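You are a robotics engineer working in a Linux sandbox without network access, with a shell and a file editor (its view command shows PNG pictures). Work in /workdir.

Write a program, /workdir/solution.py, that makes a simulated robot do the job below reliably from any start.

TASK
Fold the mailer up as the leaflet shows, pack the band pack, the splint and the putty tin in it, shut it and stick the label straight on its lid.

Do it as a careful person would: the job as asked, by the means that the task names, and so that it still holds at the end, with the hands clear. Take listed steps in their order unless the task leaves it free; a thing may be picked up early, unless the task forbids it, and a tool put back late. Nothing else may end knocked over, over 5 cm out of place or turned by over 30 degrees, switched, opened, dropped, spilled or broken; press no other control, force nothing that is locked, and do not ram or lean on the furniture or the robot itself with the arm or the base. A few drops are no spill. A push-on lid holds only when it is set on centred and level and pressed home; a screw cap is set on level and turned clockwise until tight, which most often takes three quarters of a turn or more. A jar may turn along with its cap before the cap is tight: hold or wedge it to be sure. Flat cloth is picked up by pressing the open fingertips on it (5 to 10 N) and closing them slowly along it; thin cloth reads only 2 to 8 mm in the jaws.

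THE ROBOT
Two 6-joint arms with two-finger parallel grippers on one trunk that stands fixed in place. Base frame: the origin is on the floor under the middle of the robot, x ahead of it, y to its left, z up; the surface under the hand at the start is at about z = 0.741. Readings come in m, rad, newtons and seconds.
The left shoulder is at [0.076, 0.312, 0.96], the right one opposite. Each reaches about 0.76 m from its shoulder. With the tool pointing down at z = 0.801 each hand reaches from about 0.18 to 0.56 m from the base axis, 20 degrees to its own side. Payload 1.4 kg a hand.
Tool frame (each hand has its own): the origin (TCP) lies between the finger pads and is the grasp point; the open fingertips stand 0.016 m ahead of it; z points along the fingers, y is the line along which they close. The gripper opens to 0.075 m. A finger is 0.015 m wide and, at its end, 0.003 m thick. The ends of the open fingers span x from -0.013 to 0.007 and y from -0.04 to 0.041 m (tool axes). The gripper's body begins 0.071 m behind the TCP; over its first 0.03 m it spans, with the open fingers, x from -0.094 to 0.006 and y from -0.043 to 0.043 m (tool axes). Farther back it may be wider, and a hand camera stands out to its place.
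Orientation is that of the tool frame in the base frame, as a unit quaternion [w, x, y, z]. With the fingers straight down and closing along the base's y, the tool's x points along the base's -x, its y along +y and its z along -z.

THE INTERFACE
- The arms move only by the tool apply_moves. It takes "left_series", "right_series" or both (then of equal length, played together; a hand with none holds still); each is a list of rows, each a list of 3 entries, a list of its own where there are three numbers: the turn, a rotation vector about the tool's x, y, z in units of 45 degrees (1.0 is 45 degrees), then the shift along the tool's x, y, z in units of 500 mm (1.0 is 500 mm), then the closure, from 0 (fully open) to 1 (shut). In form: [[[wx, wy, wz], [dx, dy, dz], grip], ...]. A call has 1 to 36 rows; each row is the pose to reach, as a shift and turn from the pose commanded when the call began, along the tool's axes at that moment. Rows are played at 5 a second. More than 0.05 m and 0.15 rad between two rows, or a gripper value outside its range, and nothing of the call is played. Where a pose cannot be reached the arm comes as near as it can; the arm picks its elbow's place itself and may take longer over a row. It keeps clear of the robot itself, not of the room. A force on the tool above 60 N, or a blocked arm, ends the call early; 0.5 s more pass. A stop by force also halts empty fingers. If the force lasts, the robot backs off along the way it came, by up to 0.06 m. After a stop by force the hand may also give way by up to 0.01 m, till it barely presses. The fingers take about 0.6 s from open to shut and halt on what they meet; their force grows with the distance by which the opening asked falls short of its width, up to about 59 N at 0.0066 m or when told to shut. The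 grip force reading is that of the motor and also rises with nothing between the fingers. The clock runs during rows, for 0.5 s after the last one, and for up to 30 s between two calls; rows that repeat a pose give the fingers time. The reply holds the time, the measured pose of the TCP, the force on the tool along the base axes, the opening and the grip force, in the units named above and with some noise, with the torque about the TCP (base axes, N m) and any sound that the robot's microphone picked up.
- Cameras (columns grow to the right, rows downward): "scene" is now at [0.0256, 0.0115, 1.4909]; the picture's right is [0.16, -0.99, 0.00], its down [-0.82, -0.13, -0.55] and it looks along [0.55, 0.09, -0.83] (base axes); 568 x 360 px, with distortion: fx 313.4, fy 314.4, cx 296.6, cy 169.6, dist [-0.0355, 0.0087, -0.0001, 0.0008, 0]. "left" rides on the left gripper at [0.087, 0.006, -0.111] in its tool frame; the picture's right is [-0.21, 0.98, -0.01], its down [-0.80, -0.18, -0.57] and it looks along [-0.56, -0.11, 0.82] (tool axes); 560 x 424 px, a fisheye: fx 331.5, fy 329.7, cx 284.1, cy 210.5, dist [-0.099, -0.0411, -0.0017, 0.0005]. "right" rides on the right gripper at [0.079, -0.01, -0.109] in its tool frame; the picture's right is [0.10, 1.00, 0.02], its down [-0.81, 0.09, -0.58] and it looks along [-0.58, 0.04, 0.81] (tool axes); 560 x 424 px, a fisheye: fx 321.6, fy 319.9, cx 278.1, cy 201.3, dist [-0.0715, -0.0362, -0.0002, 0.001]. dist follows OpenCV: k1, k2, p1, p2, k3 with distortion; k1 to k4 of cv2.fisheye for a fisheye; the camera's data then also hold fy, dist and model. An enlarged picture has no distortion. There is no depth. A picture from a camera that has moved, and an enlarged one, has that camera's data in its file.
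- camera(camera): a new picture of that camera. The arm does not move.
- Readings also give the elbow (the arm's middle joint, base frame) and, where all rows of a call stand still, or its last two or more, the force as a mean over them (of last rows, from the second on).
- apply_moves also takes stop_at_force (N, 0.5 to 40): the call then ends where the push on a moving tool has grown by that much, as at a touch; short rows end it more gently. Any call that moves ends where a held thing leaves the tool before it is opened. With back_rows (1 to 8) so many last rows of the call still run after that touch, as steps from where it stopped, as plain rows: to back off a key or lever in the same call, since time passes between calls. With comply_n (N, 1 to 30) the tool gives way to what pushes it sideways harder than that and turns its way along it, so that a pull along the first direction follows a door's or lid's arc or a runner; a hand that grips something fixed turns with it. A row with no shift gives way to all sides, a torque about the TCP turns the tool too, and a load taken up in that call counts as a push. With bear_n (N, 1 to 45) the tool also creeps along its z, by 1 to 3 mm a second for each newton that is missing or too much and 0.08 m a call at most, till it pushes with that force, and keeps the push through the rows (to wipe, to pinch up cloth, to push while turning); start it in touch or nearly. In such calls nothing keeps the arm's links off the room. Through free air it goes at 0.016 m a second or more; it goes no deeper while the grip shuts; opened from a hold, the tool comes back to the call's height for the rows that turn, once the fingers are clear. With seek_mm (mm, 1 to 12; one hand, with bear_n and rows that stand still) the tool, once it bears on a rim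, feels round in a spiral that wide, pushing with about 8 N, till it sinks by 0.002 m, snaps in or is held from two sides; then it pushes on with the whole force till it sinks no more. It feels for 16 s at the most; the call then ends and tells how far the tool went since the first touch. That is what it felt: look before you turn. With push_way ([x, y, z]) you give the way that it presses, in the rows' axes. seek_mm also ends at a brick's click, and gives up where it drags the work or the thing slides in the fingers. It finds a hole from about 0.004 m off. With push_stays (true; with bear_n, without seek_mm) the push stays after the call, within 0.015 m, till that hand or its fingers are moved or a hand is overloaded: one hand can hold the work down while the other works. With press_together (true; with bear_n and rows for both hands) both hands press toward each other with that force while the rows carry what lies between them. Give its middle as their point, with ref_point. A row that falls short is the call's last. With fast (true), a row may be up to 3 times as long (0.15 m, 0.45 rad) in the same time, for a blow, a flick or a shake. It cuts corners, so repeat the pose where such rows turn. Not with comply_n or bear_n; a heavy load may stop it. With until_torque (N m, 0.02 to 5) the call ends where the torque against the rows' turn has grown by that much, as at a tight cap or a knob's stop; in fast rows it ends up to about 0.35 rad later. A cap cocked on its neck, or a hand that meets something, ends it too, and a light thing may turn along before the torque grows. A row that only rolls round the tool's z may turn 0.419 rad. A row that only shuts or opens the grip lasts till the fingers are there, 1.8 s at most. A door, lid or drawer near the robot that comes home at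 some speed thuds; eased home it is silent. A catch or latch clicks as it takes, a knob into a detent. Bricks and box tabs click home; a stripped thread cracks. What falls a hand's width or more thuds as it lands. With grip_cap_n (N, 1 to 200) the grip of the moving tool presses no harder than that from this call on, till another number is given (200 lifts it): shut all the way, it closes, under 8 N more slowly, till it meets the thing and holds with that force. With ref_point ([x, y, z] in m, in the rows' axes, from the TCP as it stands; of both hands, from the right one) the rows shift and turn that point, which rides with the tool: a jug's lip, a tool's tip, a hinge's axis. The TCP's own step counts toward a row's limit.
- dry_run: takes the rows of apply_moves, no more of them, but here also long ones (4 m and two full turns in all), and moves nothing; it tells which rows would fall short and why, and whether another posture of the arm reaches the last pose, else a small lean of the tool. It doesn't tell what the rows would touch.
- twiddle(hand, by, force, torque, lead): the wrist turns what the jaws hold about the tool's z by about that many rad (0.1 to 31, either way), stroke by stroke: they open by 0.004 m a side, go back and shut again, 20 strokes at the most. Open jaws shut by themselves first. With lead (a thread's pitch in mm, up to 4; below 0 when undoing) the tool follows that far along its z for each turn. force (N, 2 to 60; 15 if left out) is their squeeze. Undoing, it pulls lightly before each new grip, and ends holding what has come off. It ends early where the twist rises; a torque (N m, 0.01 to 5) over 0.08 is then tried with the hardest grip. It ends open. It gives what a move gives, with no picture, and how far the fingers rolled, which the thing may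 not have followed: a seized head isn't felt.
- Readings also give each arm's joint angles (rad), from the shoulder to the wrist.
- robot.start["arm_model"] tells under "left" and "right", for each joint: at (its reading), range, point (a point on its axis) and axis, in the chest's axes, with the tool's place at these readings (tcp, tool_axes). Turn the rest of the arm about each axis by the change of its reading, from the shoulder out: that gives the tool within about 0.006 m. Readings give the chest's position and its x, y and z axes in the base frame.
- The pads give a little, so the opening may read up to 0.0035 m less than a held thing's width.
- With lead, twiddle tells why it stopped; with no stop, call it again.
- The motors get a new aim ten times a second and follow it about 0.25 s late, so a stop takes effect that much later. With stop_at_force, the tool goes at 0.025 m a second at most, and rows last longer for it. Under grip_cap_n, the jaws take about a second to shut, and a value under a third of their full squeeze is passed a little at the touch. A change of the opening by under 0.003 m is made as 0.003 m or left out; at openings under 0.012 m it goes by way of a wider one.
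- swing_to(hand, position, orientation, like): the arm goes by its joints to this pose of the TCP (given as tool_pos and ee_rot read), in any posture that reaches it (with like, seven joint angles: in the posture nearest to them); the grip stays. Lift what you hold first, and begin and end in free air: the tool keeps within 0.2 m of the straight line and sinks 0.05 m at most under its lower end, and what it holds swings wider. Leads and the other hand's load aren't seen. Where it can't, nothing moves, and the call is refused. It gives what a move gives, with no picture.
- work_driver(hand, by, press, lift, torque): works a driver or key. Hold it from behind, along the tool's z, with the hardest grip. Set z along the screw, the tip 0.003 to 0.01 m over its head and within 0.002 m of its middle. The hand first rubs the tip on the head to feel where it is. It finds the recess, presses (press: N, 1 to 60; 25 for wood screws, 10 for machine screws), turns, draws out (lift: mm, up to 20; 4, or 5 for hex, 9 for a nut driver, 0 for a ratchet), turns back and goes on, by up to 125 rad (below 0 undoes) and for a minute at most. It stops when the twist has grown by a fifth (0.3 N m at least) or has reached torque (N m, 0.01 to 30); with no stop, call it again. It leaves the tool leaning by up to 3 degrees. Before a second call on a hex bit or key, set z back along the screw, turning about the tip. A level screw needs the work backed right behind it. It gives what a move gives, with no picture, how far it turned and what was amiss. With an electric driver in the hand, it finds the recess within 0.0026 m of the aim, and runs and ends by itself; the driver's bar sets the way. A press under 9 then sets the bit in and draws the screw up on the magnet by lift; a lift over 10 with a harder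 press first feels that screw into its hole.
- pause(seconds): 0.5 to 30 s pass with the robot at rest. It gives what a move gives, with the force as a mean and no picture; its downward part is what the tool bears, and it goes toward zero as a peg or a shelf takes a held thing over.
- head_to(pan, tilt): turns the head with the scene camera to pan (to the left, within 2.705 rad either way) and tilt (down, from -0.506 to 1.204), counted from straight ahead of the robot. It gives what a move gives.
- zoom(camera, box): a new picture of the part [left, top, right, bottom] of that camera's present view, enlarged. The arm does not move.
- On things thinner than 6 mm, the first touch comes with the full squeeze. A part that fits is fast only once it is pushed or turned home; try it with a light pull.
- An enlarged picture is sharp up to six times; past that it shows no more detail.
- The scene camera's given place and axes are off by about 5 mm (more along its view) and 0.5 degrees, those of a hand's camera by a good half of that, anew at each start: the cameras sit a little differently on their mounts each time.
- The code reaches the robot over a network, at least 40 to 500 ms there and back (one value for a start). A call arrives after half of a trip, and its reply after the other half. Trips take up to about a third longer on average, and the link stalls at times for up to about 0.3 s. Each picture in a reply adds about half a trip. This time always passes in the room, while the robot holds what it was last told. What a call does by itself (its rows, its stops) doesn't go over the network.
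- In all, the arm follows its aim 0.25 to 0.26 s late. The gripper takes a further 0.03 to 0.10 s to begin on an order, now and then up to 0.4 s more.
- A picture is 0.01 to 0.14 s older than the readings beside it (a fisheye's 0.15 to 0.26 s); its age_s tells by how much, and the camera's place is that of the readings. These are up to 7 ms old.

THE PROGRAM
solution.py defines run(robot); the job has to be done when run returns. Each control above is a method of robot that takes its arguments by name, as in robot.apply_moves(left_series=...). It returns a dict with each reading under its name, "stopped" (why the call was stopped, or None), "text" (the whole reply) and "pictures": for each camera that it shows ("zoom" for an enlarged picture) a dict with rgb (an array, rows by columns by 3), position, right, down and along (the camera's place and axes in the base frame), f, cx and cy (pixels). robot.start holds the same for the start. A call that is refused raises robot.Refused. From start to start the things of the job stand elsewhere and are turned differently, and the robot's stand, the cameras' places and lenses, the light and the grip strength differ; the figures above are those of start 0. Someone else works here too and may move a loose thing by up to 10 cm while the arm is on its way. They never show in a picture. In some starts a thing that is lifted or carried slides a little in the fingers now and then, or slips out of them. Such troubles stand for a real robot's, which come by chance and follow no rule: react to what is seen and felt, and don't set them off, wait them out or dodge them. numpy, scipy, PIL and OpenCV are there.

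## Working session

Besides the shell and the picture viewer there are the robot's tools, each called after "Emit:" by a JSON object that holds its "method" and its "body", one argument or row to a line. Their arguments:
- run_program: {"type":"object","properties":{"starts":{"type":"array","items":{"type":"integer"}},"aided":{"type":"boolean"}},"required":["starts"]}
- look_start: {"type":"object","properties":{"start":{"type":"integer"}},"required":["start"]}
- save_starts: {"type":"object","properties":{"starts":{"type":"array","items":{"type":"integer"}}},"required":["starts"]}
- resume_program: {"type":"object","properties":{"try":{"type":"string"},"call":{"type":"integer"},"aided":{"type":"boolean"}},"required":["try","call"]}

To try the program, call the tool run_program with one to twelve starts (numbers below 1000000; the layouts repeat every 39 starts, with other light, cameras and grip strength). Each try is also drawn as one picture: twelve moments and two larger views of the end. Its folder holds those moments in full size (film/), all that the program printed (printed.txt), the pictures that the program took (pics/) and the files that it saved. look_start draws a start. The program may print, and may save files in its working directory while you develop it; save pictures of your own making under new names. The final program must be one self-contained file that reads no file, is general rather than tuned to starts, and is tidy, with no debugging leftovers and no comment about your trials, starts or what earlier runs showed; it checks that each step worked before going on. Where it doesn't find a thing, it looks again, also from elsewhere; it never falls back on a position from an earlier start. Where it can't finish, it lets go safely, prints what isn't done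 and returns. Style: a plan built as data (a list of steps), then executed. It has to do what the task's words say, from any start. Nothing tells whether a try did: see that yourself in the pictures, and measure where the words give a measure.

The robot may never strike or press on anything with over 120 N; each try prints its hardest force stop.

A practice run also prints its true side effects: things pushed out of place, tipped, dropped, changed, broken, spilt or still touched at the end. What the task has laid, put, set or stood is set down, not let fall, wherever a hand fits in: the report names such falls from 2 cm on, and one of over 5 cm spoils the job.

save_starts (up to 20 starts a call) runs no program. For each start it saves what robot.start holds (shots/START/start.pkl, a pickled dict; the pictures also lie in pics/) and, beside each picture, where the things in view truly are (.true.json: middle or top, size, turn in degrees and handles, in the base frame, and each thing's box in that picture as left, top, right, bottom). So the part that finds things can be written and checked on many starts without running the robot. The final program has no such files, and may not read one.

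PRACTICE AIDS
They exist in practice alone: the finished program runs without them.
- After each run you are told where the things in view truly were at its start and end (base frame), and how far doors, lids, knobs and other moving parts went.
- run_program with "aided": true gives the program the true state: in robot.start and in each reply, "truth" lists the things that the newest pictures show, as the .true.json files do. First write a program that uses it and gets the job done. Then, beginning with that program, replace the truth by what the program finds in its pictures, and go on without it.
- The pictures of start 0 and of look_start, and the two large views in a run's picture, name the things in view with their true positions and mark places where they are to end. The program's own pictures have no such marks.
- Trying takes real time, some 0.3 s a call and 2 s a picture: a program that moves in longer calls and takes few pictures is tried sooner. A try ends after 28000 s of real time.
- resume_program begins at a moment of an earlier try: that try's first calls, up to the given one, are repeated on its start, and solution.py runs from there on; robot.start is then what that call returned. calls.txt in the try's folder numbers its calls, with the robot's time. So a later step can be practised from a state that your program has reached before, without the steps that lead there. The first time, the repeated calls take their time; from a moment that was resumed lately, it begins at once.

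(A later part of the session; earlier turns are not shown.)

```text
truly, at the end (base frame, m): mailer middle [0.421, 0.042, 0.736], turned -89.0 degrees; putty tin middle [0.426, 0.039, 0.747], turned -44.0 degrees; label middle [0.418, 0.03, 0.798], turned -87.0 degrees; mailer left wall top middle [0.419, 0.142, 0.8], turned to 80.3 degrees (shut 90.0, open 0.0); mailer left front ear middle [0.385, 0.142, 0.767], turned to 89.5 degrees (shut 90.0, open 0.0); mailer left outer wall middle [0.419, 0.145, 0.768], turned to 89.6 degrees (shut 90.0, open 0.0); mailer left inner wall middle [0.419, 0.138, 0.769], turned to 98.9 degrees (shut 90.0, open 0.0); mailer left lid wing middle [0.42, 0.134, 0.773], turned to 89.1 degrees (shut 90.0, open 0.0); label feeder middle [0.577, -0.281, 0.772], turned -54.0 degrees
truly, parts that move: mailer right front ear turns from 90 (shut) to 0 (open) degrees: -0 at the start, -31.3 to 146.8 on the way, 89.5 at the end; mailer left front ear turns from 90 (shut) to 0 (open) degrees: -0 at the start, -31.3 to 145.1 on the way, 89.5 at the end; mailer right wall top turns from 90 (shut) to 0 (open) degrees: 0 at the start, -0.1 to 80.4 on the way, 80.4 at the end; mailer right outer wall turns from 90 (shut) to 0 (open) degrees: 0 at the start, -2.3 to 90.4 on the way, 89.6 at the end; mailer right inner wall turns from 90 (shut) to 0 (open) degrees: 0 at the start, 0 to 107.7 on the way, 98.8 at the end; mailer left outer wall turns from 90 (shut) to 0 (open) degrees: 0 at the start, 0 to 90.6 on the way, 89.6 at the end; mailer left wall top turns from 90 (shut) to 0 (open) degrees: 0 at the start, 0 to 80.3 on the way, 80.3 at the end; mailer left inner wall turns from 90 (shut) to 0 (open) degrees: 0 at the start, 0 to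 109.6 on the way, 98.9 at the end

start 346: the program ran to its end; ended at 1332 s after 629 calls; force stops 0; side effects: kit label is still touched; picture: runs/169_start346/film.png
truly, at the start (base frame, m): mailer middle [0.444, 0.024, 0.741], turned -97.0 degrees; band pack middle [0.633, 0.272, 0.748], turned -140.0 degrees; mailer inside top [0.448, 0.023, 0.742], turned -97.0 degrees; splint middle [0.423, 0.38, 0.748], turned -152.0 degrees; putty tin middle [0.465, -0.258, 0.749], turned 168.0 degrees; label middle [0.592, -0.275, 0.814], turned -65.0 degrees; mailer left front ear middle [0.368, 0.161, 0.741], turned to -0.0 degrees (shut 90.0, open 0.0); mailer front wall middle [0.351, 0.035, 0.741], turned to 0.0 degrees (shut 90.0, open 0.0); mailer left outer wall middle [0.46, 0.158, 0.741], turned to 0.0 degrees (shut 90.0, open 0.0); mailer left wall top middle [0.464, 0.192, 0.741], turned to 0.0 degrees (shut 90.0, open 0.0); mailer left inner wall middle [0.468, 0.226, 0.741], turned to 0.0 degrees (shut 90.0, open 0.0); mailer right front ear middle [0.337, -0.092, 0.741], turned to -0.0 degrees (shut 90.0, open 0.0); mailer left back ear middle [0.55, 0.139, 0.741], turned to 0.0 degrees (shut 90.0, open 0.0); mailer back wall middle [0.536, 0.012, 0.741], turned to -0.0 degrees (shut 90.0, open 0.0); mailer right outer wall middle [0.427, -0.11, 0.741], turned to 0.0 degrees (shut 90.0, open 0.0); mailer right wall top middle [0.423, -0.145, 0.741], turned to 0.0 degrees (shut 90.0, open 0.0)
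truly, at the end (base frame, m): splint middle [0.42, 0.063, 0.751], turned 166.0 degrees; label middle [0.299, -0.448, 0.919], turned -180.0 degrees; mailer left wall top middle [0.42, 0.105, 0.804], turned to 79.6 degrees (shut 90.0, open 0.0); mailer right wall top middle [0.382, -0.092, 0.804], turned to 79.6 degrees (shut 90.0, open 0.0); mailer right outer wall middle [0.381, -0.095, 0.773], turned to 89.7 degrees (shut 90.0, open 0.0); mailer left outer wall middle [0.42, 0.109, 0.773], turned to 89.6 degrees (shut 90.0, open 0.0); mailer left inner wall middle [0.419, 0.102, 0.774], turned to 99.7 degrees (shut 90.0, open 0.0); mailer right lid wing middle [0.384, -0.084, 0.778], turned to 89.1 degrees (shut 90.0, open 0.0)
truly, parts that move: mailer left front ear turns from 90 (shut) to 0 (open) degrees: -0 at the start, -36.3 to 147.4 on the way, 89.5 at the end; mailer front wall turns from 90 (shut) to 0 (open) degrees: 0 at the start, 0 to 150.2 on the way, 89.3 at the end; mailer left outer wall turns from 90 (shut) to 0 (open) degrees: 0 at the start, -0.1 to 90.8 on the way, 89.6 at the end; mailer left wall top turns from 90 (shut) to 0 (open) degrees: 0 at the start, -0.2 to 87.3 on the way, 79.6 at the end; mailer left inner wall turns from 90 (shut) to 0 (open) degrees: 0 at the start, -0.1 to 110.6 on the way, 99.7 at the end; mailer right front ear turns from 90 (shut) to 0 (open) degrees: -0 at the start, -36.3 to 146 on the way, 89.5 at the end; mailer left back ear turns from 90 (shut) to 0 (open) degrees: 0 at the start, -23.8 to 143.2 on the way, 89.6 at the end; mailer back wall turns from 90 (shut) to 0 (open) degrees: -0 at the start, -0.9 to 151.4 on the way, 91.1 at the end

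start 349: the program ran to its end; ended at 1478 s after 673 calls; force stops 0; side effects: none; picture: runs/169_start349/film.png
truly, at the start (base frame, m): mailer middle [0.316, -0.009, 0.733], turned -89.0 degrees; band pack middle [0.467, 0.331, 0.74], turned 160.0 degrees; mailer inside top [0.32, -0.009, 0.734], turned -89.0 degrees; splint middle [0.394, -0.319, 0.741], turned -84.0 degrees; putty tin middle [0.553, 0.192, 0.741], turned 74.0 degrees; label middle [0.547, -0.219, 0.806], turned -81.0 degrees; mailer left wall top middle [0.312, 0.16, 0.733], turned to 0.0 degrees (shut 90.0, open 0.0); mailer left back ear middle [0.405, 0.12, 0.733], turned to 0.0 degrees (shut 90.0, open 0.0); mailer left outer wall middle [0.313, 0.125, 0.733], turned to 0.0 degrees (shut 90.0, open 0.0); mailer left inner wall middle [0.311, 0.195, 0.733], turned to 0.0 degrees (shut 90.0, open 0.0); mailer right outer wall middle [0.319, -0.144, 0.733], turned to 0.0 degrees (shut 90.0, open 0.0); mailer right wall top middle [0.32, -0.179, 0.733], turned to 0.0 degrees (shut 90.0, open 0.0); mailer right front ear middle [0.227, -0.139, 0.733], turned to -0.0 degrees (shut 90.0, open 0.0); mailer right inner wall middle [0.321, -0.214, 0.733], turned to 0.0 degrees (shut 90.0, open 0.0); mailer left front ear middle [0.221, 0.116, 0.733], turned to -0.0 degrees (shut 90.0, open 0.0); mailer left lid wing middle [0.499, 0.11, 0.733], turned to 0.0 degrees (shut 90.0, open 0.0)
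truly, at the end (base frame, m): mailer middle [0.415, 0.082, 0.733], turned -88.0 degrees; putty tin middle [0.423, 0.085, 0.744], turned 80.0 degrees; label middle [0.414, 0.07, 0.795], turned -88.0 degrees; mailer left wall top middle [0.411, 0.182, 0.797], turned to 80.1 degrees (shut 90.0, open 0.0); mailer left front ear middle [0.377, 0.181, 0.764], turned to 89.5 degrees (shut 90.0, open 0.0); mailer left outer wall middle [0.411, 0.186, 0.765], turned to 89.6 degrees (shut 90.0, open 0.0); mailer left inner wall middle [0.411, 0.179, 0.766], turned to 99.2 degrees (shut 90.0, open 0.0); mailer left lid wing middle [0.412, 0.174, 0.77], turned to 89.1 degrees (shut 90.0, open 0.0); mailer front wall middle [0.353, 0.08, 0.764], turned to 89.2 degrees (shut 90.0, open 0.0); mailer lid middle [0.415, 0.082, 0.794], turned to 91.0 degrees (shut 90.0, open 0.0); mailer tuck flap middle [0.356, 0.08, 0.763], turned to 88.6 degrees (shut 90.0, open 0.0)
truly, parts that move: mailer left wall top turns from 90 (shut) to 0 (open) degrees: 0 at the start, 0 to 80.3 on the way, 80.1 at the end; mailer left back ear turns from 90 (shut) to 0 (open) degrees: 0 at the start, -30.3 to 141.1 on the way, 89.6 at the end; mailer left outer wall turns from 90 (shut) to 0 (open) degrees: 0 at the start, 0 to 91.1 on the way, 89.6 at the end; mailer left inner wall turns from 90 (shut) to 0 (open) degrees: 0 at the start, 0 to 111.4 on the way, 99.2 at the end; mailer right outer wall turns from 90 (shut) to 0 (open) degrees: 0 at the start, -2.6 to 91.2 on the way, 89.6 at the end; mailer right wall top turns from 90 (shut) to 0 (open) degrees: 0 at the start, -0.1 to 80.1 on the way, 80.1 at the end; mailer right front ear turns from 90 (shut) to 0 (open) degrees: -0 at the start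, -46.1 to 148.6 on the way, 89.5 at the end; mailer right inner wall turns from 90 (shut) to 0 (open) degrees: 0 at the start, 0 to 109.1 on the way, 99.2 at the end

start 323: the program ran to its end; ended at 1733 s after 794 calls; force stops 0; side effects: none; picture: runs/169_start323/film.png
truly, at the start (base frame, m): mailer middle [0.41, -0.058, 0.745], turned -108.0 degrees; band pack middle [0.538, 0.242, 0.753], turned -97.0 degrees; mailer inside top [0.414, -0.06, 0.747], turned -108.0 degrees; splint middle [0.329, 0.233, 0.753], turned 97.0 degrees; putty tin middle [0.356, -0.394, 0.753], turned 56.0 degrees; label middle [0.609, -0.357, 0.819], turned -66.0 degrees; mailer right outer wall middle [0.369, -0.187, 0.745], turned to 0.0 degrees (shut 90.0, open 0.0); mailer right wall top middle [0.359, -0.22, 0.745], turned to 0.0 degrees (shut 90.0, open 0.0); mailer right inner wall middle [0.348, -0.253, 0.745], turned to 0.0 degrees (shut 90.0, open 0.0); mailer right front ear middle [0.284, -0.152, 0.745], turned to -0.0 degrees (shut 90.0, open 0.0); mailer front wall middle [0.322, -0.03, 0.745], turned to 0.0 degrees (shut 90.0, open 0.0); mailer right back ear middle [0.459, -0.208, 0.745], turned to 0.0 degrees (shut 90.0, open 0.0); mailer left front ear middle [0.362, 0.091, 0.745], turned to -0.0 degrees (shut 90.0, open 0.0); mailer back wall middle [0.499, -0.087, 0.745], turned to -0.0 degrees (shut 90.0, open 0.0); mailer left outer wall middle [0.451, 0.07, 0.745], turned to 0.0 degrees (shut 90.0, open 0.0); mailer right lid wing middle [0.552, -0.225, 0.745], turned to 0.0 degrees (shut 90.0, open 0.0)
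truly, at the end (base frame, m): mailer middle [0.405, 0.042, 0.745], turned -88.0 degrees; splint middle [0.407, 0.096, 0.756], turned -179.0 degrees; label middle [0.405, 0.024, 0.808], turned -87.0 degrees; mailer left wall top middle [0.401, 0.142, 0.809], turned to 79.5 degrees (shut 90.0, open 0.0); mailer left front ear middle [0.367, 0.141, 0.776], turned to 89.6 degrees (shut 90.0, open 0.0); mailer left outer wall middle [0.401, 0.145, 0.777], turned to 89.7 degrees (shut 90.0, open 0.0); mailer left inner wall middle [0.402, 0.138, 0.778], turned to 99.7 degrees (shut 90.0, open 0.0); mailer left lid wing middle [0.402, 0.134, 0.782], turned to 89.1 degrees (shut 90.0, open 0.0); label feeder middle [0.643, -0.342, 0.781], turned -66.0 degrees; mailer right wall top middle [0.409, -0.058, 0.809], turned to 81.0 degrees (shut 90.0, open 0.0)
truly, parts that move: mailer right outer wall turns from 90 (shut) to 0 (open) degrees: 0 at the start, 0 to 92.9 on the way, 89.6 at the end; mailer right wall top turns from 90 (shut) to 0 (open) degrees: 0 at the start, 0 to 81 on the way, 81 at the end; mailer right inner wall turns from 90 (shut) to 0 (open) degrees: 0 at the start, 0 to 108 on the way, 98.3 at the end; mailer right front ear turns from 90 (shut) to 0 (open) degrees: -0 at the start, -17.7 to 146 on the way, 89.5 at the end; mailer front wall turns from 90 (shut) to 0 (open) degrees: 0 at the start, 0 to 144.6 on the way, 89.2 at the end; mailer right back ear turns from 90 (shut) to 0 (open) degrees: 0 at the start, -25.2 to 145.4 on the way, 89.6 at the end; mailer left front ear turns from 90 (shut) to 0 (open) degrees: -0 at the start, -17.6 to 146.5 on the way, 89.6 at the end; mailer back wall turns from 90 (shut) to 0 (open) degrees: -0 at the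 start, -0.4 to 143.8 on the way, 91.2 at the end

start 351: the program ran to its end; ended at 1537 s after 595 calls; force stops 0; side effects: none; picture: runs/169_start351/film.png
truly, at the start (base frame, m): mailer middle [0.407, -0.006, 0.742], turned -87.0 degrees; band pack middle [0.591, 0.289, 0.75], turned 86.0 degrees; mailer inside top [0.411, -0.006, 0.744], turned -87.0 degrees; splint middle [0.506, 0.372, 0.75], turned -136.0 degrees; putty tin middle [0.495, -0.28, 0.751], turned 84.0 degrees; label middle [0.784, -0.195, 0.816], turned -46.0 degrees; mailer left front ear middle [0.309, 0.116, 0.742], turned to -0.0 degrees (shut 90.0, open 0.0); mailer left outer wall middle [0.4, 0.128, 0.742], turned to 0.0 degrees (shut 90.0, open 0.0); mailer left wall top middle [0.398, 0.163, 0.742], turned to 0.0 degrees (shut 90.0, open 0.0); mailer left inner wall middle [0.396, 0.197, 0.742], turned to 0.0 degrees (shut 90.0, open 0.0); mailer front wall middle [0.314, -0.011, 0.742], turned to 0.0 degrees (shut 90.0, open 0.0); mailer left back ear middle [0.492, 0.126, 0.742], turned to 0.0 degrees (shut 90.0, open 0.0); mailer back wall middle [0.5, -0.002, 0.742], turned to -0.0 degrees (shut 90.0, open 0.0); mailer right front ear middle [0.322, -0.139, 0.742], turned to -0.0 degrees (shut 90.0, open 0.0); mailer left lid wing middle [0.586, 0.119, 0.742], turned to 0.0 degrees (shut 90.0, open 0.0); mailer right inner wall middle [0.418, -0.21, 0.742], turned to 0.0 degrees (shut 90.0, open 0.0)
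truly, at the end (base frame, m): mailer middle [0.434, 0.049, 0.742], turned -95.0 degrees; splint middle [0.449, 0.109, 0.753], turned 171.0 degrees; label middle [0.429, 0.038, 0.805], turned -93.0 degrees; mailer left wall top middle [0.444, 0.149, 0.806], turned to 79.6 degrees (shut 90.0, open 0.0); mailer left front ear middle [0.409, 0.152, 0.773], turned to 89.6 degrees (shut 90.0, open 0.0); mailer left outer wall middle [0.444, 0.153, 0.774], turned to 89.7 degrees (shut 90.0, open 0.0); mailer left inner wall middle [0.443, 0.145, 0.776], turned to 99.6 degrees (shut 90.0, open 0.0); mailer left lid wing middle [0.443, 0.141, 0.78], turned to 89.1 degrees (shut 90.0, open 0.0)
truly, parts that move: mailer left front ear turns from 90 (shut) to 0 (open) degrees: -0 at the start, -27.4 to 145.4 on the way, 89.6 at the end; mailer left outer wall turns from 90 (shut) to 0 (open) degrees: 0 at the start, 0 to 91 on the way, 89.7 at the end; mailer left wall top turns from 90 (shut) to 0 (open) degrees: 0 at the start, 0 to 79.7 on the way, 79.6 at the end; mailer left inner wall turns from 90 (shut) to 0 (open) degrees: 0 at the start, 0 to 108.7 on the way, 99.6 at the end; mailer front wall turns from 90 (shut) to 0 (open) degrees: 0 at the start, 0 to 147.8 on the way, 89.3 at the end; mailer left back ear turns from 90 (shut) to 0 (open) degrees: 0 at the start, -23.8 to 143.2 on the way, 89.6 at the end; mailer back wall turns from 90 (shut) to 0 (open) degrees: -0 at the start, -1.4 to 148.4 on the way, 91.1 at the end; mailer right front ear turns from 90 (shut) to 0 (open) degrees: -0 at the start, -27.4 to 148.3 on the way, 89.5 at the end

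start 356: the program ran to its end; ended at 1494 s after 658 calls; force stops 0; side effects: none; picture: runs/169_start356/film.png
truly, at the start (base frame, m): mailer middle [0.335, 0.062, 0.746], turned -84.0 degrees; band pack middle [0.52, 0.307, 0.754], turned 88.0 degrees; mailer inside top [0.339, 0.062, 0.748], turned -84.0 degrees; splint middle [0.279, 0.351, 0.754], turned -38.0 degrees; putty tin middle [0.341, -0.392, 0.754], turned -83.0 degrees; label middle [0.514, -0.235, 0.82], turned -58.0 degrees; mailer left outer wall middle [0.321, 0.196, 0.746], turned to 0.0 degrees (shut 90.0, open 0.0); mailer left front ear middle [0.231, 0.179, 0.746], turned to -0.0 degrees (shut 90.0, open 0.0); mailer left wall top middle [0.318, 0.231, 0.746], turned to 0.0 degrees (shut 90.0, open 0.0); mailer left inner wall middle [0.315, 0.265, 0.746], turned to 0.0 degrees (shut 90.0, open 0.0); mailer front wall middle [0.242, 0.053, 0.746], turned to 0.0 degrees (shut 90.0, open 0.0); mailer right front ear middle [0.256, -0.074, 0.746], turned to -0.0 degrees (shut 90.0, open 0.0); mailer left back ear middle [0.413, 0.197, 0.746], turned to 0.0 degrees (shut 90.0, open 0.0); mailer right outer wall middle [0.348, -0.073, 0.746], turned to 0.0 degrees (shut 90.0, open 0.0); mailer right wall top middle [0.351, -0.107, 0.746], turned to 0.0 degrees (shut 90.0, open 0.0); mailer back wall middle [0.427, 0.071, 0.746], turned to -0.0 degrees (shut 90.0, open 0.0)
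truly, at the end (base frame, m): mailer middle [0.411, 0.023, 0.746], turned -90.0 degrees; splint middle [0.416, 0.084, 0.757], turned 0.0 degrees; label middle [0.407, 0.008, 0.808], turned -88.0 degrees; mailer left wall top middle [0.41, 0.124, 0.81], turned to 79.4 degrees (shut 90.0, open 0.0); mailer left front ear middle [0.376, 0.123, 0.777], turned to 89.6 degrees (shut 90.0, open 0.0); mailer left outer wall middle [0.41, 0.127, 0.778], turned to 89.7 degrees (shut 90.0, open 0.0); mailer left inner wall middle [0.41, 0.12, 0.779], turned to 99.9 degrees (shut 90.0, open 0.0); mailer left lid wing middle [0.41, 0.116, 0.783], turned to 89.1 degrees (shut 90.0, open 0.0); label feeder middle [0.545, -0.216, 0.782], turned -57.0 degrees; mailer right wall top middle [0.412, -0.077, 0.81], turned to 79.3 degrees (shut 90.0, open 0.0); mailer right front ear middle [0.377, -0.077, 0.777], turned to 89.6 degrees (shut 90.0, open 0.0)
truly, parts that move: mailer left outer wall turns from 90 (shut) to 0 (open) degrees: 0 at the start, -0.1 to 90.6 on the way, 89.7 at the end; mailer left front ear turns from 90 (shut) to 0 (open) degrees: -0 at the start, -53.5 to 146.1 on the way, 89.6 at the end; mailer left wall top turns from 90 (shut) to 0 (open) degrees: 0 at the start, 0 to 80.4 on the way, 79.4 at the end; mailer left inner wall turns from 90 (shut) to 0 (open) degrees: 0 at the start, 0 to 111.1 on the way, 99.9 at the end; mailer front wall turns from 90 (shut) to 0 (open) degrees: 0 at the start, 0 to 154.8 on the way, 89.2 at the end; mailer right front ear turns from 90 (shut) to 0 (open) degrees: -0 at the start, -53.5 to 143.8 on the way, 89.6 at the end; mailer left back ear turns from 90 (shut) to 0 (open) degrees: 0 at the start, -24.2 to 145.1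 on the way, 89.6 at the end; mailer right outer wall turns from 90 (shut) to 0 (open) degrees: 0 at the start, -2.4 to 90.6 on the way, 89.7 at the end

start 358: the program ran to its end; ended at 1680 s after 722 calls; force stops 0; side effects: none; picture: runs/169_start358/film.png
truly, at the start (base frame, m): mailer middle [0.344, 0.067, 0.75], turned -96.0 degrees; band pack middle [0.333, -0.313, 0.758], turned -95.0 degrees; mailer inside top [0.348, 0.067, 0.751], turned -96.0 degrees; splint middle [0.498, 0.356, 0.758], turned 85.0 degrees; putty tin middle [0.566, 0.27, 0.758], turned -132.0 degrees; label middle [0.451, -0.279, 0.823], turned -86.0 degrees; mailer right inner wall middle [0.324, -0.136, 0.75], turned to 0.0 degrees (shut 90.0, open 0.0); mailer right wall top middle [0.327, -0.102, 0.75], turned to 0.0 degrees (shut 90.0, open 0.0); mailer right outer wall middle [0.331, -0.067, 0.75], turned to 0.0 degrees (shut 90.0, open 0.0); mailer right front ear middle [0.24, -0.05, 0.75], turned to -0.0 degrees (shut 90.0, open 0.0); mailer right back ear middle [0.423, -0.069, 0.75], turned to 0.0 degrees (shut 90.0, open 0.0); label feeder middle [0.488, -0.277, 0.786], turned -86.0 degrees; mailer front wall middle [0.252, 0.077, 0.75], turned to 0.0 degrees (shut 90.0, open 0.0); mailer right lid wing middle [0.517, -0.067, 0.75], turned to 0.0 degrees (shut 90.0, open 0.0); mailer back wall middle [0.437, 0.058, 0.75], turned to -0.0 degrees (shut 90.0, open 0.0); mailer left inner wall middle [0.365, 0.27, 0.75], turned to 0.0 degrees (shut 90.0, open 0.0)
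truly, at the end (base frame, m): mailer middle [0.629, 0.014, 0.75], turned -103.0 degrees; band pack middle [0.626, 0.077, 0.761], turned 167.0 degrees; mailer inside top [0.633, 0.013, 0.751], turned -103.0 degrees; splint middle [0.6, -0.036, 0.761], turned 159.0 degrees; putty tin middle [0.615, 0.018, 0.761], turned -142.0 degrees; label middle [0.451, -0.279, 0.823], turned -86.0 degrees; label feeder middle [0.488, -0.277, 0.786], turned -86.0 degrees
truly, parts that move: mailer right inner wall turns from 90 (shut) to 0 (open) degrees: 0 at the start, -1.2 to 109.6 on the way, 98.2 at the end; mailer right wall top turns from 90 (shut) to 0 (open) degrees: 0 at the start, 0 to 81 on the way, 81 at the end; mailer right outer wall turns from 90 (shut) to 0 (open) degrees: 0 at the start, -2.5 to 90.5 on the way, 89.6 at the end; mailer right front ear turns from 90 (shut) to 0 (open) degrees: -0 at the start, -38 to 147.1 on the way, 89.6 at the end; mailer right back ear turns from 90 (shut) to 0 (open) degrees: 0 at the start, -12.7 to 146.6 on the way, 89.6 at the end; mailer front wall turns from 90 (shut) to 0 (open) degrees: 0 at the start, 0 to 149.3 on the way, 89.7 at the end; mailer right lid wing turns from 90 (shut) to 0 (open) degrees: 0 at the start, 0 to 150.7 on the way, 88.5 at the end; mailer back wall turns from 90 (shut) to 0 (open) degrees: -0 at the start, -0.4 to 142.7 on the way, 91.2 at the end

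start 369: the program ran to its end; ended at 934 s after 413 calls; force stops 0; side effects: none; picture: runs/169_start369/film.png
truly, at the start (base frame, m): mailer middle [0.304, 0.117, 0.749], turned -98.0 degrees; band pack middle [0.343, 0.451, 0.756], turned 103.0 degrees; mailer inside top [0.308, 0.116, 0.75], turned -98.0 degrees; splint middle [0.233, -0.177, 0.757], turned 96.0 degrees; putty tin middle [0.257, 0.416, 0.756], turned -162.0 degrees; label middle [0.442, -0.198, 0.822], turned -61.0 degrees; mailer right outer wall middle [0.285, -0.017, 0.749], turned to 0.0 degrees (shut 90.0, open 0.0); mailer right wall top middle [0.28, -0.051, 0.749], turned to 0.0 degrees (shut 90.0, open 0.0); mailer left wall top middle [0.329, 0.285, 0.749], turned to 0.0 degrees (shut 90.0, open 0.0); mailer left front ear middle [0.232, 0.256, 0.749], turned to -0.0 degrees (shut 90.0, open 0.0); mailer left outer wall middle [0.324, 0.251, 0.749], turned to 0.0 degrees (shut 90.0, open 0.0); mailer left inner wall middle [0.334, 0.319, 0.749], turned to 0.0 degrees (shut 90.0, open 0.0); mailer right front ear middle [0.195, 0.004, 0.749], turned to -0.0 degrees (shut 90.0, open 0.0); mailer right inner wall middle [0.275, -0.085, 0.749], turned to 0.0 degrees (shut 90.0, open 0.0); mailer right back ear middle [0.377, -0.022, 0.749], turned to 0.0 degrees (shut 90.0, open 0.0); mailer front wall middle [0.212, 0.13, 0.749], turned to 0.0 degrees (shut 90.0, open 0.0)
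truly, at the end (base frame, m): mailer middle [0.411, 0.082, 0.749], turned -91.0 degrees; band pack middle [0.343, 0.451, 0.756], turned 103.0 degrees; mailer inside top [0.415, 0.082, 0.75], turned -91.0 degrees; splint middle [0.233, -0.177, 0.757], turned 96.0 degrees; putty tin middle [0.257, 0.416, 0.756], turned -162.0 degrees; label middle [0.442, -0.198, 0.822], turned -61.0 degrees; mailer left lid wing middle [0.47, 0.196, 0.872], turned to 0.4 degrees (shut 90.0, open 0.0); mailer left wall top middle [0.412, 0.182, 0.812], turned to 80.3 degrees (shut 90.0, open 0.0); mailer left front ear middle [0.377, 0.183, 0.78], turned to 89.5 degrees (shut 90.0, open 0.0); mailer left outer wall middle [0.413, 0.185, 0.78], turned to 89.6 degrees (shut 90.0, open 0.0); mailer left inner wall middle [0.412, 0.178, 0.782], turned to 99.0 degrees (shut 90.0, open 0.0); mailer left back ear middle [0.448, 0.181, 0.78], turned to 89.5 degrees (shut 90.0, open 0.0); label feeder middle [0.475, -0.18, 0.785], turned -61.0 degrees; mailer tuck flap middle [0.46, 0.081, 0.959], turned to 0.0 degrees (shut 90.0, open 0.0); mailer right inner wall middle [0.408, -0.087, 0.815], turned to 9.3 degrees (shut 90.0, open 0.0); mailer front wall middle [0.347, 0.083, 0.78], turned to 86.9 degrees (shut 90.0, open 0.0)
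truly, parts that move: mailer right outer wall turns from 90 (shut) to 0 (open) degrees: 0 at the start, -2 to 68.5 on the way, 28.2 at the end; mailer right wall top turns from 90 (shut) to 0 (open) degrees: 0 at the start, 0 to 71.6 on the way, 39.5 at the end; mailer left wall top turns from 90 (shut) to 0 (open) degrees: 0 at the start, 0 to 80.3 on the way, 80.3 at the end; mailer left front ear turns from 90 (shut) to 0 (open) degrees: -0 at the start, -16.4 to 148.5 on the way, 89.5 at the end; mailer left outer wall turns from 90 (shut) to 0 (open) degrees: 0 at the start, 0 to 92 on the way, 89.6 at the end; mailer left inner wall turns from 90 (shut) to 0 (open) degrees: 0 at the start, 0 to 100.5 on the way, 99 at the end; mailer right front ear turns from 90 (shut) to 0 (open) degrees: -0 at the start, -16.4 to 148 on the way, 78.5 at the end; mailer right inner wall turns from 90 (shut) to 0 (open) degrees: 0 at the start, 0 to 22.1 on the way, 9.3 at the end

start 374: the program ran to its end; ended at 1467 s after 677 calls; force stops 0; side effects: none; picture: runs/169_start374/film.png
truly, at the start (base frame, m): mailer middle [0.266, 0.171, 0.749], turned -92.0 degrees; band pack middle [0.32, -0.213, 0.757], turned 90.0 degrees; mailer inside top [0.27, 0.171, 0.751], turned -92.0 degrees; splint middle [0.439, 0.473, 0.757], turned 89.0 degrees; putty tin middle [0.329, 0.489, 0.758], turned 52.0 degrees; label middle [0.568, -0.09, 0.823], turned -99.0 degrees; mailer left inner wall middle [0.272, 0.375, 0.749], turned to 0.0 degrees (shut 90.0, open 0.0); mailer left wall top middle [0.271, 0.341, 0.749], turned to 0.0 degrees (shut 90.0, open 0.0); mailer left outer wall middle [0.27, 0.306, 0.749], turned to 0.0 degrees (shut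 90.0, open 0.0); mailer left back ear middle [0.362, 0.296, 0.749], turned to 0.0 degrees (shut 90.0, open 0.0); mailer left front ear middle [0.178, 0.301, 0.749], turned to -0.0 degrees (shut 90.0, open 0.0); mailer left lid wing middle [0.455, 0.281, 0.749], turned to 0.0 degrees (shut 90.0, open 0.0); mailer back wall middle [0.36, 0.169, 0.749], turned to -0.0 degrees (shut 90.0, open 0.0); mailer front wall middle [0.174, 0.174, 0.749], turned to 0.0 degrees (shut 90.0, open 0.0); mailer lid middle [0.451, 0.166, 0.749], turned to -0.0 degrees (shut 90.0, open 0.0); mailer right inner wall middle [0.26, -0.033, 0.749], turned to 0.0 degrees (shut 90.0, open 0.0)
truly, at the end (base frame, m): mailer middle [0.407, 0.034, 0.749], turned -91.0 degrees; putty tin middle [0.411, 0.033, 0.761], turned 97.0 degrees; label middle [0.405, 0.021, 0.812], turned -91.0 degrees; mailer left wall top middle [0.409, 0.134, 0.813], turned to 78.6 degrees (shut 90.0, open 0.0); mailer left front ear middle [0.375, 0.135, 0.78], turned to 89.6 degrees (shut 90.0, open 0.0); mailer leaflet middle [0.624, 0.56, 0.881], turned -75.0 degrees; mailer left outer wall middle [0.409, 0.138, 0.781], turned to 89.7 degrees (shut 90.0, open 0.0); mailer left inner wall middle [0.409, 0.131, 0.783], turned to 100.6 degrees (shut 90.0, open 0.0); mailer left lid wing middle [0.409, 0.127, 0.787], turned to 89.1 degrees (shut 90.0, open 0.0); mailer right wall top middle [0.405, -0.066, 0.813], turned to 79.9 degrees (shut 90.0, open 0.0)
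truly, parts that move: mailer left inner wall turns from 90 (shut) to 0 (open) degrees: 0 at the start, 0 to 111.2 on the way, 100.6 at the end; mailer left wall top turns from 90 (shut) to 0 (open) degrees: 0 at the start, 0 to 80.5 on the way, 78.6 at the end; mailer left outer wall turns from 90 (shut) to 0 (open) degrees: 0 at the start, -0.1 to 91.7 on the way, 89.7 at the end; mailer left back ear turns from 90 (shut) to 0 (open) degrees: 0 at the start, -51.3 to 140.7 on the way, 89.6 at the end; mailer left front ear turns from 90 (shut) to 0 (open) degrees: -0 at the start, -48.7 to 146.1 on the way, 89.6 at the end; mailer left lid wing turns from 90 (shut) to 0 (open) degrees: 0 at the start, -26.5 to 145.9 on the way, 89.1 at the end; mailer back wall turns from 90 (shut) to 0 (open) degrees: -0 at the start, -1.3 to 153.8 on the way, 91.1 at the end; mailer front wall turns from 90 (shut) to 0 (open) degrees: 0 at the start, 0 to 153.5 on the way, 89.3 at the end
```

```bash
cd /workdir; cp -r src old/src_169; python3 tools/sum.py 'runs/169_*' | cut -c1-420; for s in 344 346; do sed -n '/stick the label on (0)/,$p' runs/169_start$s/log.txt | cut -c1-210 | head -24; done
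```

```text
169_start323 Done. END [1732s #794] real 3247 cpu 177
    lift front wall#123 x4 ddddddddd a hand was stopped in its stroke @.
169_start331 Done. END [1606s #633] real 2955 cpu 130
    pack splint#416 x2 | pack putty tin#457 x2
169_start340 Done. END [1423s #601] real 2744 cpu 118
    pack band pack#400 x2  band pack has been moved @pack>carry.
169_start344 Not done: stick the label on END [1423s #696] real 2758 cpu 126
    pack splint#457 x2 | stick label on#614 x4  label is not to be seen @stick_label>find_label>search.
169_start345 Done. END [1371s #592] real 2719 cpu 123
    
169_start346 Not done: stick the label on END [1332s #629] real 2796 cpu 121
    stick label on#550 x4  label is not to be seen @stick_label>find_label>search.
169_start349 Done. END [1478s #673] real 2816 cpu 129
    prise up an ear#81 x2 | pack band pack#461 x2
169_start351 Done. END [1536s #595] real 2818 cpu 111
    crease front wall#105 x2 d | pack band pack#398 x2 h
169_start356 Done. END [1493s #658] real 3052 cpu 142
    pack splint#461 x2
169_start358 Not done: shut the lid; press the lid home;  END [1673s #722] real 3160 cpu 155
    stand back wall up#171 x3 d | pack band pack#466 x2 | fold tuck flap#593 x3 | shut lid#684 x5  left hand has no reach at stop 4 of its stroke @shut_lid>plan>plan_stroke.
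169_start369 Not done: lock the right side; pack the band END [907s #413] real 1642 cpu 114
    lock right side#385 x7  there is no place for the mailer where the hands have room @bring_to>best_place.
169_start374 Done. END [1466s #677] real 2860 cpu 144
    
STEP [1310s #614] stick the label on (0) cpu 118
  LABEL [626 -122 830] -67 err[-6 1] -0.3 dz11.8
   hanging [425 24 872] -89.0 43
   MOVED mailer [1376s] [-5 -6 0] -1 
   MOVED mailer [1383s] [-6 -17 0] -1 
   [1389s] 44/44 lag[-55 -2 -3]: r tip[39 -24 88] z[-1 2 -9] F[10 -3 6] o0 l tip[-66 -30 64] z[6 3 -6] F[-0 -1 10] o0  tuck=88
   MOVED mailer [1393s] [6 -10 0] -1 stick_label>step_back>travel>follow
  SEEN [1398s] [403 7 755] -93 err[-3 1] -0.7 c[99] 0s | lid=90
  LABELLED False False
  STUCK [458 -93 165] yaw -87.0 tilt 90 lid 91.0
STEP [1398s #648] stick the label on (1) cpu 124
  SEEN [1398s] [403 7 755] -93 err[-3 1] -0.7 c[97] 0s | lid=90
  LABELLED False False
  STUCK [458 -93 165] yaw -87.0 tilt 90 lid 91.0
PRINT Could not stick the label on: the label is not to be seen @stick_label>find_label>search.
STEP [1404s #662] stick the label on (2) cpu 124
  SEEN [1407s] [403 7 755] -93 err[-3 1] -0.7 c[97] 0s | lid=90
  LABELLED False False
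  STUCK [458 -93 165] yaw -87.0 tilt 90 lid 91.0
PRINT Could not stick the label on: the label is not to be seen @stick_label>find_label>search.
STEP [1414s #679] stick the label on (3) cpu 125
  SEEN [1417s] [403 7 755] -93 err[-3 1] -0.7 c[98] 0s | lid=90
  LABELLED False False
  STUCK [458 -93 165] yaw -87.0 tilt 90 lid 91.0
STEP [1220s #550] stick the label on (0) cpu 114
  LABEL [591 -272 824] -65 err[-1 3] 0.0 dz9.8
   hanging [430 28 869] -91.0 43
   MOVED mailer [1286s] [-8 -7 0] -1 
   MOVED mailer [1292s] [-14 -10 0] -5 
   MOVED mailer [1298s] [-4 0 0] -2 
   [1298s] 44/44 lag[-34 -11 -1]: r tip[18 -15 86] z[-2 2 -8] F[8 0 2] o0 l tip[-62 -38 63] z[6 3 -6] F[1 -1 10] o0  tuck=88
   MOVED mailer [1303s] [10 -29 18] 0 stick_label>step_back>travel>follow
   MOVED mailer [1304s] [0 9 -18] -1 step_back>travel>let_go
  SEEN [1307s] [400 8 749] -101 err[-1 1] 0.3 c[96] 0s | lid=90 Lw=84(!89)
  LABELLED False False
  STUCK [466 -13 170] yaw -79.0 tilt 90 lid 91.1
STEP [1307s #581] stick the label on (1) cpu 119
  SEEN [1307s] [400 7 749] -101 err[-1 0] 0.3 c[96] 0s | lid=90 Lw=84(!89)
  LABELLED False False
  STUCK [466 -13 170] yaw -79.0 tilt 90 lid 91.1
PRINT Could not stick the label on: the label is not to be seen @stick_label>find_label>search.
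STEP [1314s #595] stick the label on (2) cpu 119
  SEEN [1316s] [400 8 749] -101 err[-1 1] 0.3 c[96] 0s | lid=90 Lw=84(!89)
  LABELLED False False
  STUCK [466 -13 170] yaw -79.0 tilt 90 lid 91.1
PRINT Could not stick the label on: the label is not to be seen @stick_label>find_label>search.
STEP [1323s #612] stick the label on (3) cpu 120
  SEEN [1325s] [400 7 749] -101 err[-1 0] 0.3 c[96] 0s | lid=90 Lw=84(!89)
```

```bash
cd /workdir && cat src/label.py
```

```text
# ---------------------------------------------------------------- the label
# Its frame: origin in its middle, x along its long side, y from the edge that overhangs the feeder to the far one.

LABEL_SEAT = pose(None, LID_TOP + 18 * MM * EX)  # as the leaflet shows it


def corner_grasp(frame, point, slope, rolls=(0,), opening=0, back=0, **more):
    """A stop with the fingers on both faces of the label's near right corner, which is at a point (mm) of a frame.

    Where the wrist needs it, the tool is a little steeper, or has another of the rolls than the first.
    """
    skews = np.arange(-52, 69, 8)
    flat = np.array([axes(z, s * np.cross(EZ, z)) for s in (1, -1) for z in rot(np.outer(skews, EZ) * DEG) @ EY])
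    tilts = np.array(list(product((slope, slope + 7, slope + 14), rolls)))
    turns = np.vstack([rot(-EX * down * DEG) @ rot(EY * roll * DEG) @ flat for down, roll in tilts])
    poses = frame @ pose(turns, np.array(point) * MM - turns @ TIP) @ pose(None, -back * MM * EZ)
    costs = np.add.outer(np.sum(((tilts - tilts[0]) / 12) ** 2, 1), np.tile((skews / 30) ** 2, 2)).ravel()
    return Stop(poses, costs, SHUT, closure=closure_for(opening), without=("feeder", "glue", "lid"),
                grasps=np.resize(np.arange(len(flat)), len(turns)), **more)


def label_peeling(frame):
    """Stops that take the label's overhanging corner and peel it off the feeder, its outer edge first."""
    return ([corner_grasp(frame, (42, -34, 0), 6, [0], *jaws) for jaws in ((30, 45), (30, 0), (0, 0))]
            + [corner_grasp(frame, (42, -33, high), 20, (roll, 0.6 * roll), force=pull * EZ, speed=0.02)
               for high, roll, pull in ((6, 0, 2.5), (8, -6, 4), (10, -12, 4))]
            + [corner_grasp(frame, (42, -30, 60), 20, (-8, -4, 0)), corner_grasp(frame, (42, -30, 100), 20)])


def label_laying():
    """Stops that lay the hanging label on the lid, its far edge first, and draw the fingers out from under it."""
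    aim = LABEL_SEAT @ level(-6 * MM, -2.5 * MM, 0, 2 * DEG)  # held by a corner, it sags toward that side
    return [corner_grasp(aim, point, 32, (roll, roll / 2, 0), opening, speed=0.03, swing=90) for point, roll, opening in (
        ((42, -11, 85), 16, 0), ((42, -11, 57), 16, 0), ((42, -23, 42), 10, 0), ((42, -29, 27), 5, 0),
        ((42, -32, 11), 0, 0), ((42, -28, 17), 0, 14), ((62, -48, 29), 0, 14), ((98, -72, 32), 0, 14))]


def label_pressing():
    """Stops that press the label on, spot by spot, with the shut fingertips."""
    spots = [(x, y) for row, y in enumerate((28, 0, -26)) for x in (-34, 0, 32)[::1 if row % 2 else -1]]
    return [touch(LABEL_SEAT[:3, 3] / MM + (x, y, high), EZ, near(2, (-0.3, 0.2, -1), 35), force=-press * EZ,
                  angles=SHUT, without=("lid",)) for x, y in spots for high, press in ((16, 0), (1, 0), (0, 7), (0, 7), (16, 0))]


def plan_labelling(bench):
    peeling = label_peeling(inverse(bench.mailer) @ bench.label)
    stroke = bench.plan("right", peeling + label_laying())
    return stroke[:len(peeling)], stroke[len(peeling):], bench.plan("right", label_pressing())


def peel_label(bench, stroke):
    """The hand springs up as the label comes off; where it does not, a twist frees the label."""
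    bench.play(bench.begin(stroke)[:1])
    bench.home_in("right", stroke.poses[1])
    bench.rig.grip("right", 1)
    bench.play(stroke[3:-3])
    pull = stroke[-3:-2]
    held, free = (apply(T, TIP) for T in (*pull.poses, *bench.pushed(pull)))
    for twist in (0, -7, 7, -12, 12):
        bench.play(replace(pull, poses=about(held, EZ * twist * DEG) @ pull.poses))
        if bench.short_of(pull)[2] < 0.5 * (held - free)[2]:
            bench.play(stroke[-2:])
            return
    raise Trouble("the label clings to its feeder")


def is_labelled(bench):
    """Whether the label lies straight on the lid, all of it."""
    find_mailer(bench)
    top = apply(bench.mailer, LID_TOP)
    view = bench.eyes.close_up(top, 0.15, 0.1)
    yaws = yaw_of(bench.mailer) / DEG + np.arange(-30, 31, 3)
    label = fit_label(view, best_rectangle(view, whiteness(view, bench.table_hue), top, 0.1, LABEL, yaws)[0])
    if label is None:
        return False
    label = inverse(bench.mailer) @ label
    return abs(yaw_of(label)) < 8 * DEG and np.all(np.abs(apply(label, rim_of(LABEL)[0]))[:, :2] < (0.093, 0.063))


def stick_label(bench, attempt):
    """The left hand keeps the lid down, which the glue would else draw open."""
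    if attempt and is_labelled(bench):
        bench.achieved.add("label")
        return
    feeder = bench.label
    find_label(bench)
    if gap(feeder, bench.label)[0] > 0.11:
        bench.label = feeder
        raise Trouble("the label is no longer on its feeder")
    peeling, laying, pressing = plan_labelling(bench)
    peel_label(bench, peeling)
    bench.hold([(-70, y) for y in (-20, 0)], laying, pressing, press=9, height=66)
    bench.play(laying[:1])
    bench.home_in("right", laying.poses[0])
    bench.play(laying[1:-3])
    bench.rig.wait(2)
    bench.play(laying[-3:-2])
    bench.play(laying[-2:])
    bench.play(bench.begin(pressing))
    bench.step_back()
    if is_labelled(bench):
        bench.achieved.add("label")
```

```bash
cd /workdir && grep -h -A3 "hanging" runs/16[69]_*/log.txt | grep "hanging\|MOVED\|lag" | cut -c1-150; sed -n 170,205p exp/dev.py | cut -c1-260; awk '$1>=614 && $1<=640' runs/169_start344/calls.txt | tr '\n' ';'; ls runs/169_start344/film; ls exp | tr '\n' ' '
```

```text
   hanging [422 23 867] -86.0 44
   [1846s] 44/44 lag[0 2 1]: r tip[-16 -28 83] z[-3 2 -8] F[1 -1 -0] o0 l tip[-73 -25 61] z[5 2 -8] F[-1 -2 9] o0  tuck=88
   hanging [423 28 860] -91.0 43
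   [1405s] 44/44 lag[1 -2 0]: r tip[-17 -24 84] z[-3 2 -8] F[-1 0 -2] o0 l tip[-72 -25 63] z[5 3 -7] F[1 0 9] o0  Lw=89 tuck=89
   hanging [410 30 864] -89.0 43
   [1506s] 44/44 lag[-0 0 -0]: r tip[-16 -26 85] z[-3 2 -8] F[-2 1 -1] o0 l tip[-74 -25 63] z[6 2 -7] F[-0 1 8] o0  Lw=89 tuck=89
   hanging [433 27 867] -88.0 43
   [1782s] 44/44 lag[2 2 1]: r tip[-18 -28 84] z[-3 2 -8] F[-0 1 -1] o0 l tip[-71 -23 62] z[5 3 -6] F[-1 -1 9] o0  Rw=89 tuck=88
   hanging [421 20 872] -91.0 44
   [1414s] 44/44 lag[1 2 -0]: r tip[-17 -28 85] z[-3 2 -8] F[-3 3 0] o0 l tip[-72 -24 62] z[5 3 -7] F[-1 -1 10] o0  tuck=88
   hanging [459 35 865] -91.0 43
   [1631s] 44/44 lag[-0 0 1]: r tip[-16 -26 83] z[-3 2 -8] F[-0 -1 -1] o0 l tip[-73 -24 64] z[5 3 -6] F[-1 -1 10] o0  tuck=88
   hanging [419 33 880] -90.0 43
   [1401s] 44/44 lag[-0 -0 0]: r tip[-16 -26 84] z[-3 2 -8] F[1 -1 -1] o0 l tip[-73 -24 63] z[5 3 -7] F[-1 1 9] o0  tuck=89
   hanging [437 30 878] -90.0 44
   [1474s] 44/44 lag[1 2 -0]: r tip[-17 -28 85] z[-3 2 -8] F[3 -3 -0] o0 l tip[-71 -25 63] z[5 3 -6] F[0 -0 8] o0  tuck=89
   hanging [422 24 865] -94.0 43
   [1430s] 44/44 lag[2 1 -1]: r tip[-18 -27 85] z[-3 2 -8] F[-0 1 -1] o0 l tip[-71 -24 63] z[5 3 -7] F[-1 0 10] o0  tuck=89
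   hanging [400 25 867] -93.0 43
   [1333s] 44/44 lag[-1 2 0]: r tip[-15 -28 84] z[-3 2 -8] F[-4 4 0] o0 l tip[-74 -27 62] z[5 3 -7] F[-0 0 9] o0  Lw=89 tuck=88
   hanging [423 29 873] -86.0 43
   [1723s] 44/44 lag[1 1 0]: r tip[-17 -27 84] z[-3 2 -8] F[0 -0 -3] o0 l tip[-72 -26 63] z[5 2 -8] F[-1 0 8] o0  Rw=89 Lw=89 tuck=89
   hanging [436 13 863] -89.0 44
   [1596s] 44/44 lag[1 2 1]: r tip[-17 -28 84] z[-3 2 -8] F[1 -1 -2] o0 l tip[-72 -24 63] z[5 3 -7] F[0 -1 9] o0  Rw=89 tuck=88
   hanging [428 18 878] -89.0 43
   [1414s] 44/44 lag[-0 1 0]: r tip[-16 -27 84] z[-3 2 -8] F[-4 5 -0] o0 l tip[-71 -23 63] z[5 3 -6] F[-1 -0 10] o0  tuck=88
   hanging [425 24 872] -89.0 43
   MOVED mailer [1376s] [-5 -6 0] -1 
   MOVED mailer [1383s] [-6 -17 0] -1 
   [1389s] 44/44 lag[-55 -2 -3]: r tip[39 -24 88] z[-1 2 -9] F[10 -3 6] o0 l tip[-66 -30 64] z[6 3 -6] F[-0 -1 10] o0  tuck=88
   hanging [448 26 879] -96.0 22
   [1361s] 44/44 lag[-1 1 0]: r tip[-15 -27 84] z[-3 2 -8] F[0 -1 -1] o0 l tip[-72 -23 63] z[7 2 -5] F[-0 -0 9] o0  tuck=89
   hanging [430 28 869] -91.0 43
   MOVED mailer [1286s] [-8 -7 0] -1 
   MOVED mailer [1292s] [-14 -10 0] -5 
   MOVED mailer [1298s] [-4 0 0] -2 
   hanging [433 70 860] -88.0 43
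   [1468s] 44/44 lag[-0 3 1]: r tip[-16 -29 82] z[-3 2 -8] F[0 -0 -0] o0 l tip[-71 -23 63] z[5 -0 -7] F[0 -0 9] o0  Lw=89 tuck=89
   hanging [447 37 872] -93.0 43
   [1526s] 44/44 lag[1 1 1]: r tip[-17 -27 84] z[-3 2 -8] F[1 -2 -1] o0 l tip[-72 -24 62] z[6 2 -7] F[1 -0 8] o0  tuck=88 Rw=89
   hanging [423 12 876] -88.0 43
   [1484s] 44/44 lag[2 2 2]: r tip[-18 -28 82] z[-3 2 -8] F[-4 4 -1] o0 l tip[-71 -24 62] z[5 2 -8] F[1 -0 9] o0  tuck=89
   hanging [421 21 873] -91.0 43
   [1457s] 44/44 lag[1 1 -0]: r tip[-17 -27 85] z[-3 2 -8] F[2 -2 0] o0 l tip[-72 -24 62] z[5 3 -7] F[-1 0 9] o0  tuck=88
    if e>9 or r[2]<.88 or 20<guesses[-1]['lid']: BADS.append(dict(call=NOW[1],pose=self.view.pose,height=self.height,locked=self.locked,mailer=mailer,guesses=guesses,turns=list(turns),truth=T,e=e));pickle.dump(BADS,open('bads.pkl','wb'))
    return r
EYE=[]
def hand_shot(b,hand,tag,**k):
    b.rig.wait();r=b.rig.robot.camera(camera=hand);_moved(r);a=b.arms[hand];p=dict(r['pictures'][hand]);p['rgb']=cv2.imencode('.png',p['rgb'])[1]
    EYE.append(dict(tag=tag,call=NOW[1],pic=p,pose=a.at@a.camera_mount(),tool=a.at,mailer=b.mailer,label=b.label,truth=copy.deepcopy({n:TRUTH.get(n) for n in ('label','mailer',*ITEMS)}),**k));pickle.dump(EYE,open('eye.pkl','wb'))
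@wrapped(Bench,'begin')
def _(old,b,st):
    r=old(b,st);c=callers(3)
    if c.endswith('stick_label') and len(st.stops)<12: hand_shot(b,st.hand,'label')
    return r
@wrapped(Bench,'home_in')
def _(old,b,hand,*a):
    old(b,hand,*a)
    if callers(3).endswith('stick_label') and b.holds: hand_shot(b,hand,'hanging');shot(b,(0,0,90));t=TRUTH.get('label');log('   hanging',*((np.array(t['centre'])*1e3,t['yaw'],t['tilt']) if t else ()))
@wrapped(None,'has_moved')
def _(old,*a):
    NOW[1]+=1;return old(*a)
LABELS=[]
@wrapped(None,'fit_label')
def _(old,*a):
    LABELS.append(old(*a));return LABELS[-1]
@wrapped(None,'is_labelled')
def _(old,b):
    r=old(b);L=LABELS[-1];log('  LABELLED',r,L is not None and pstr(inverse(b.mailer)@L))
    if TRUTH: t,m=TRUTH['label'],TRUTH['mailer'];log('  STUCK',apply(inverse(level(*m['centre'][:2],b.mailer[2,3],m['yaw']*DEG)),np.array(t['centre']))*1e3,'yaw',t['yaw']-m['yaw'],'tilt',t['tilt'],'lid',TRUE_ANGLES['lid'])
    return r
@wrapped(Bench,'play')
def _(old,b,*sts,**k):
    old(b,*sts,**k)
    if callers(3).endswith('shut_lid') and TRUTH:
        T=TRUE_ANGLES;log(f"   LID {sts[0].stops[-1].angles['lid']:.0f}: tip{b.tip('left')} box{b.mailer[:3,:3].T@(np.array(TRUTH['mailer']['centre'])-b.mailer[:3,3])*1e3}",*(SHORT[n]+' %.0f'%T[n]+'?'*(n not in FRESH) for n in ('lid','tuck') if n in T))
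614 1310.4 s zoom;615 1311.0 s camera;616 1311.2 s zoom;617 1317.5 s apply_moves;618 1318.9 s apply_moves;619 1319.7 s apply_moves;620 1320.4 s apply_moves;621 1321.6 s apply_moves;622 1325.2 s apply_moves;623 1325.9 s apply_moves;624 1327.5 s apply_moves;625 1334.2 s apply_moves;626 1336.0 s apply_moves;627 1341.2 s apply_moves;628 1346.3 s apply_moves;629 1347.1 s apply_moves;630 1347.8 s apply_moves;631 1348.6 s apply_moves;632 1349.7 s pause;633 1349.7 s camera;634 1349.8 s zoom;635 1353.4 s apply_moves;636 1356.0 s pause;637 1357.5 s apply_moves;638 1360.8 s apply_moves;639 1364.0 s apply_moves;640 1370.3 s apply_moves;00_0s.png
01_46s.png
02_169s.png
03_348s.png
04_615s.png
05_846s.png
06_1296s.png
07_1404s.png
08_1410s.png
09_1414s.png
10_1420s.png
11_1423s.png
body.py c1.py dev.py go.py k1.py k2.py k3.py l1.py l2.py l3.py l4.py lab.py leaf.py m1.py m2.py m3.py m4.py m5.py p1.py p2.py p3.py p4.py p5.py p6.py p7.py pe.py pf.py stored.py u1.py u2.py x.py z1.py z2.py 
```

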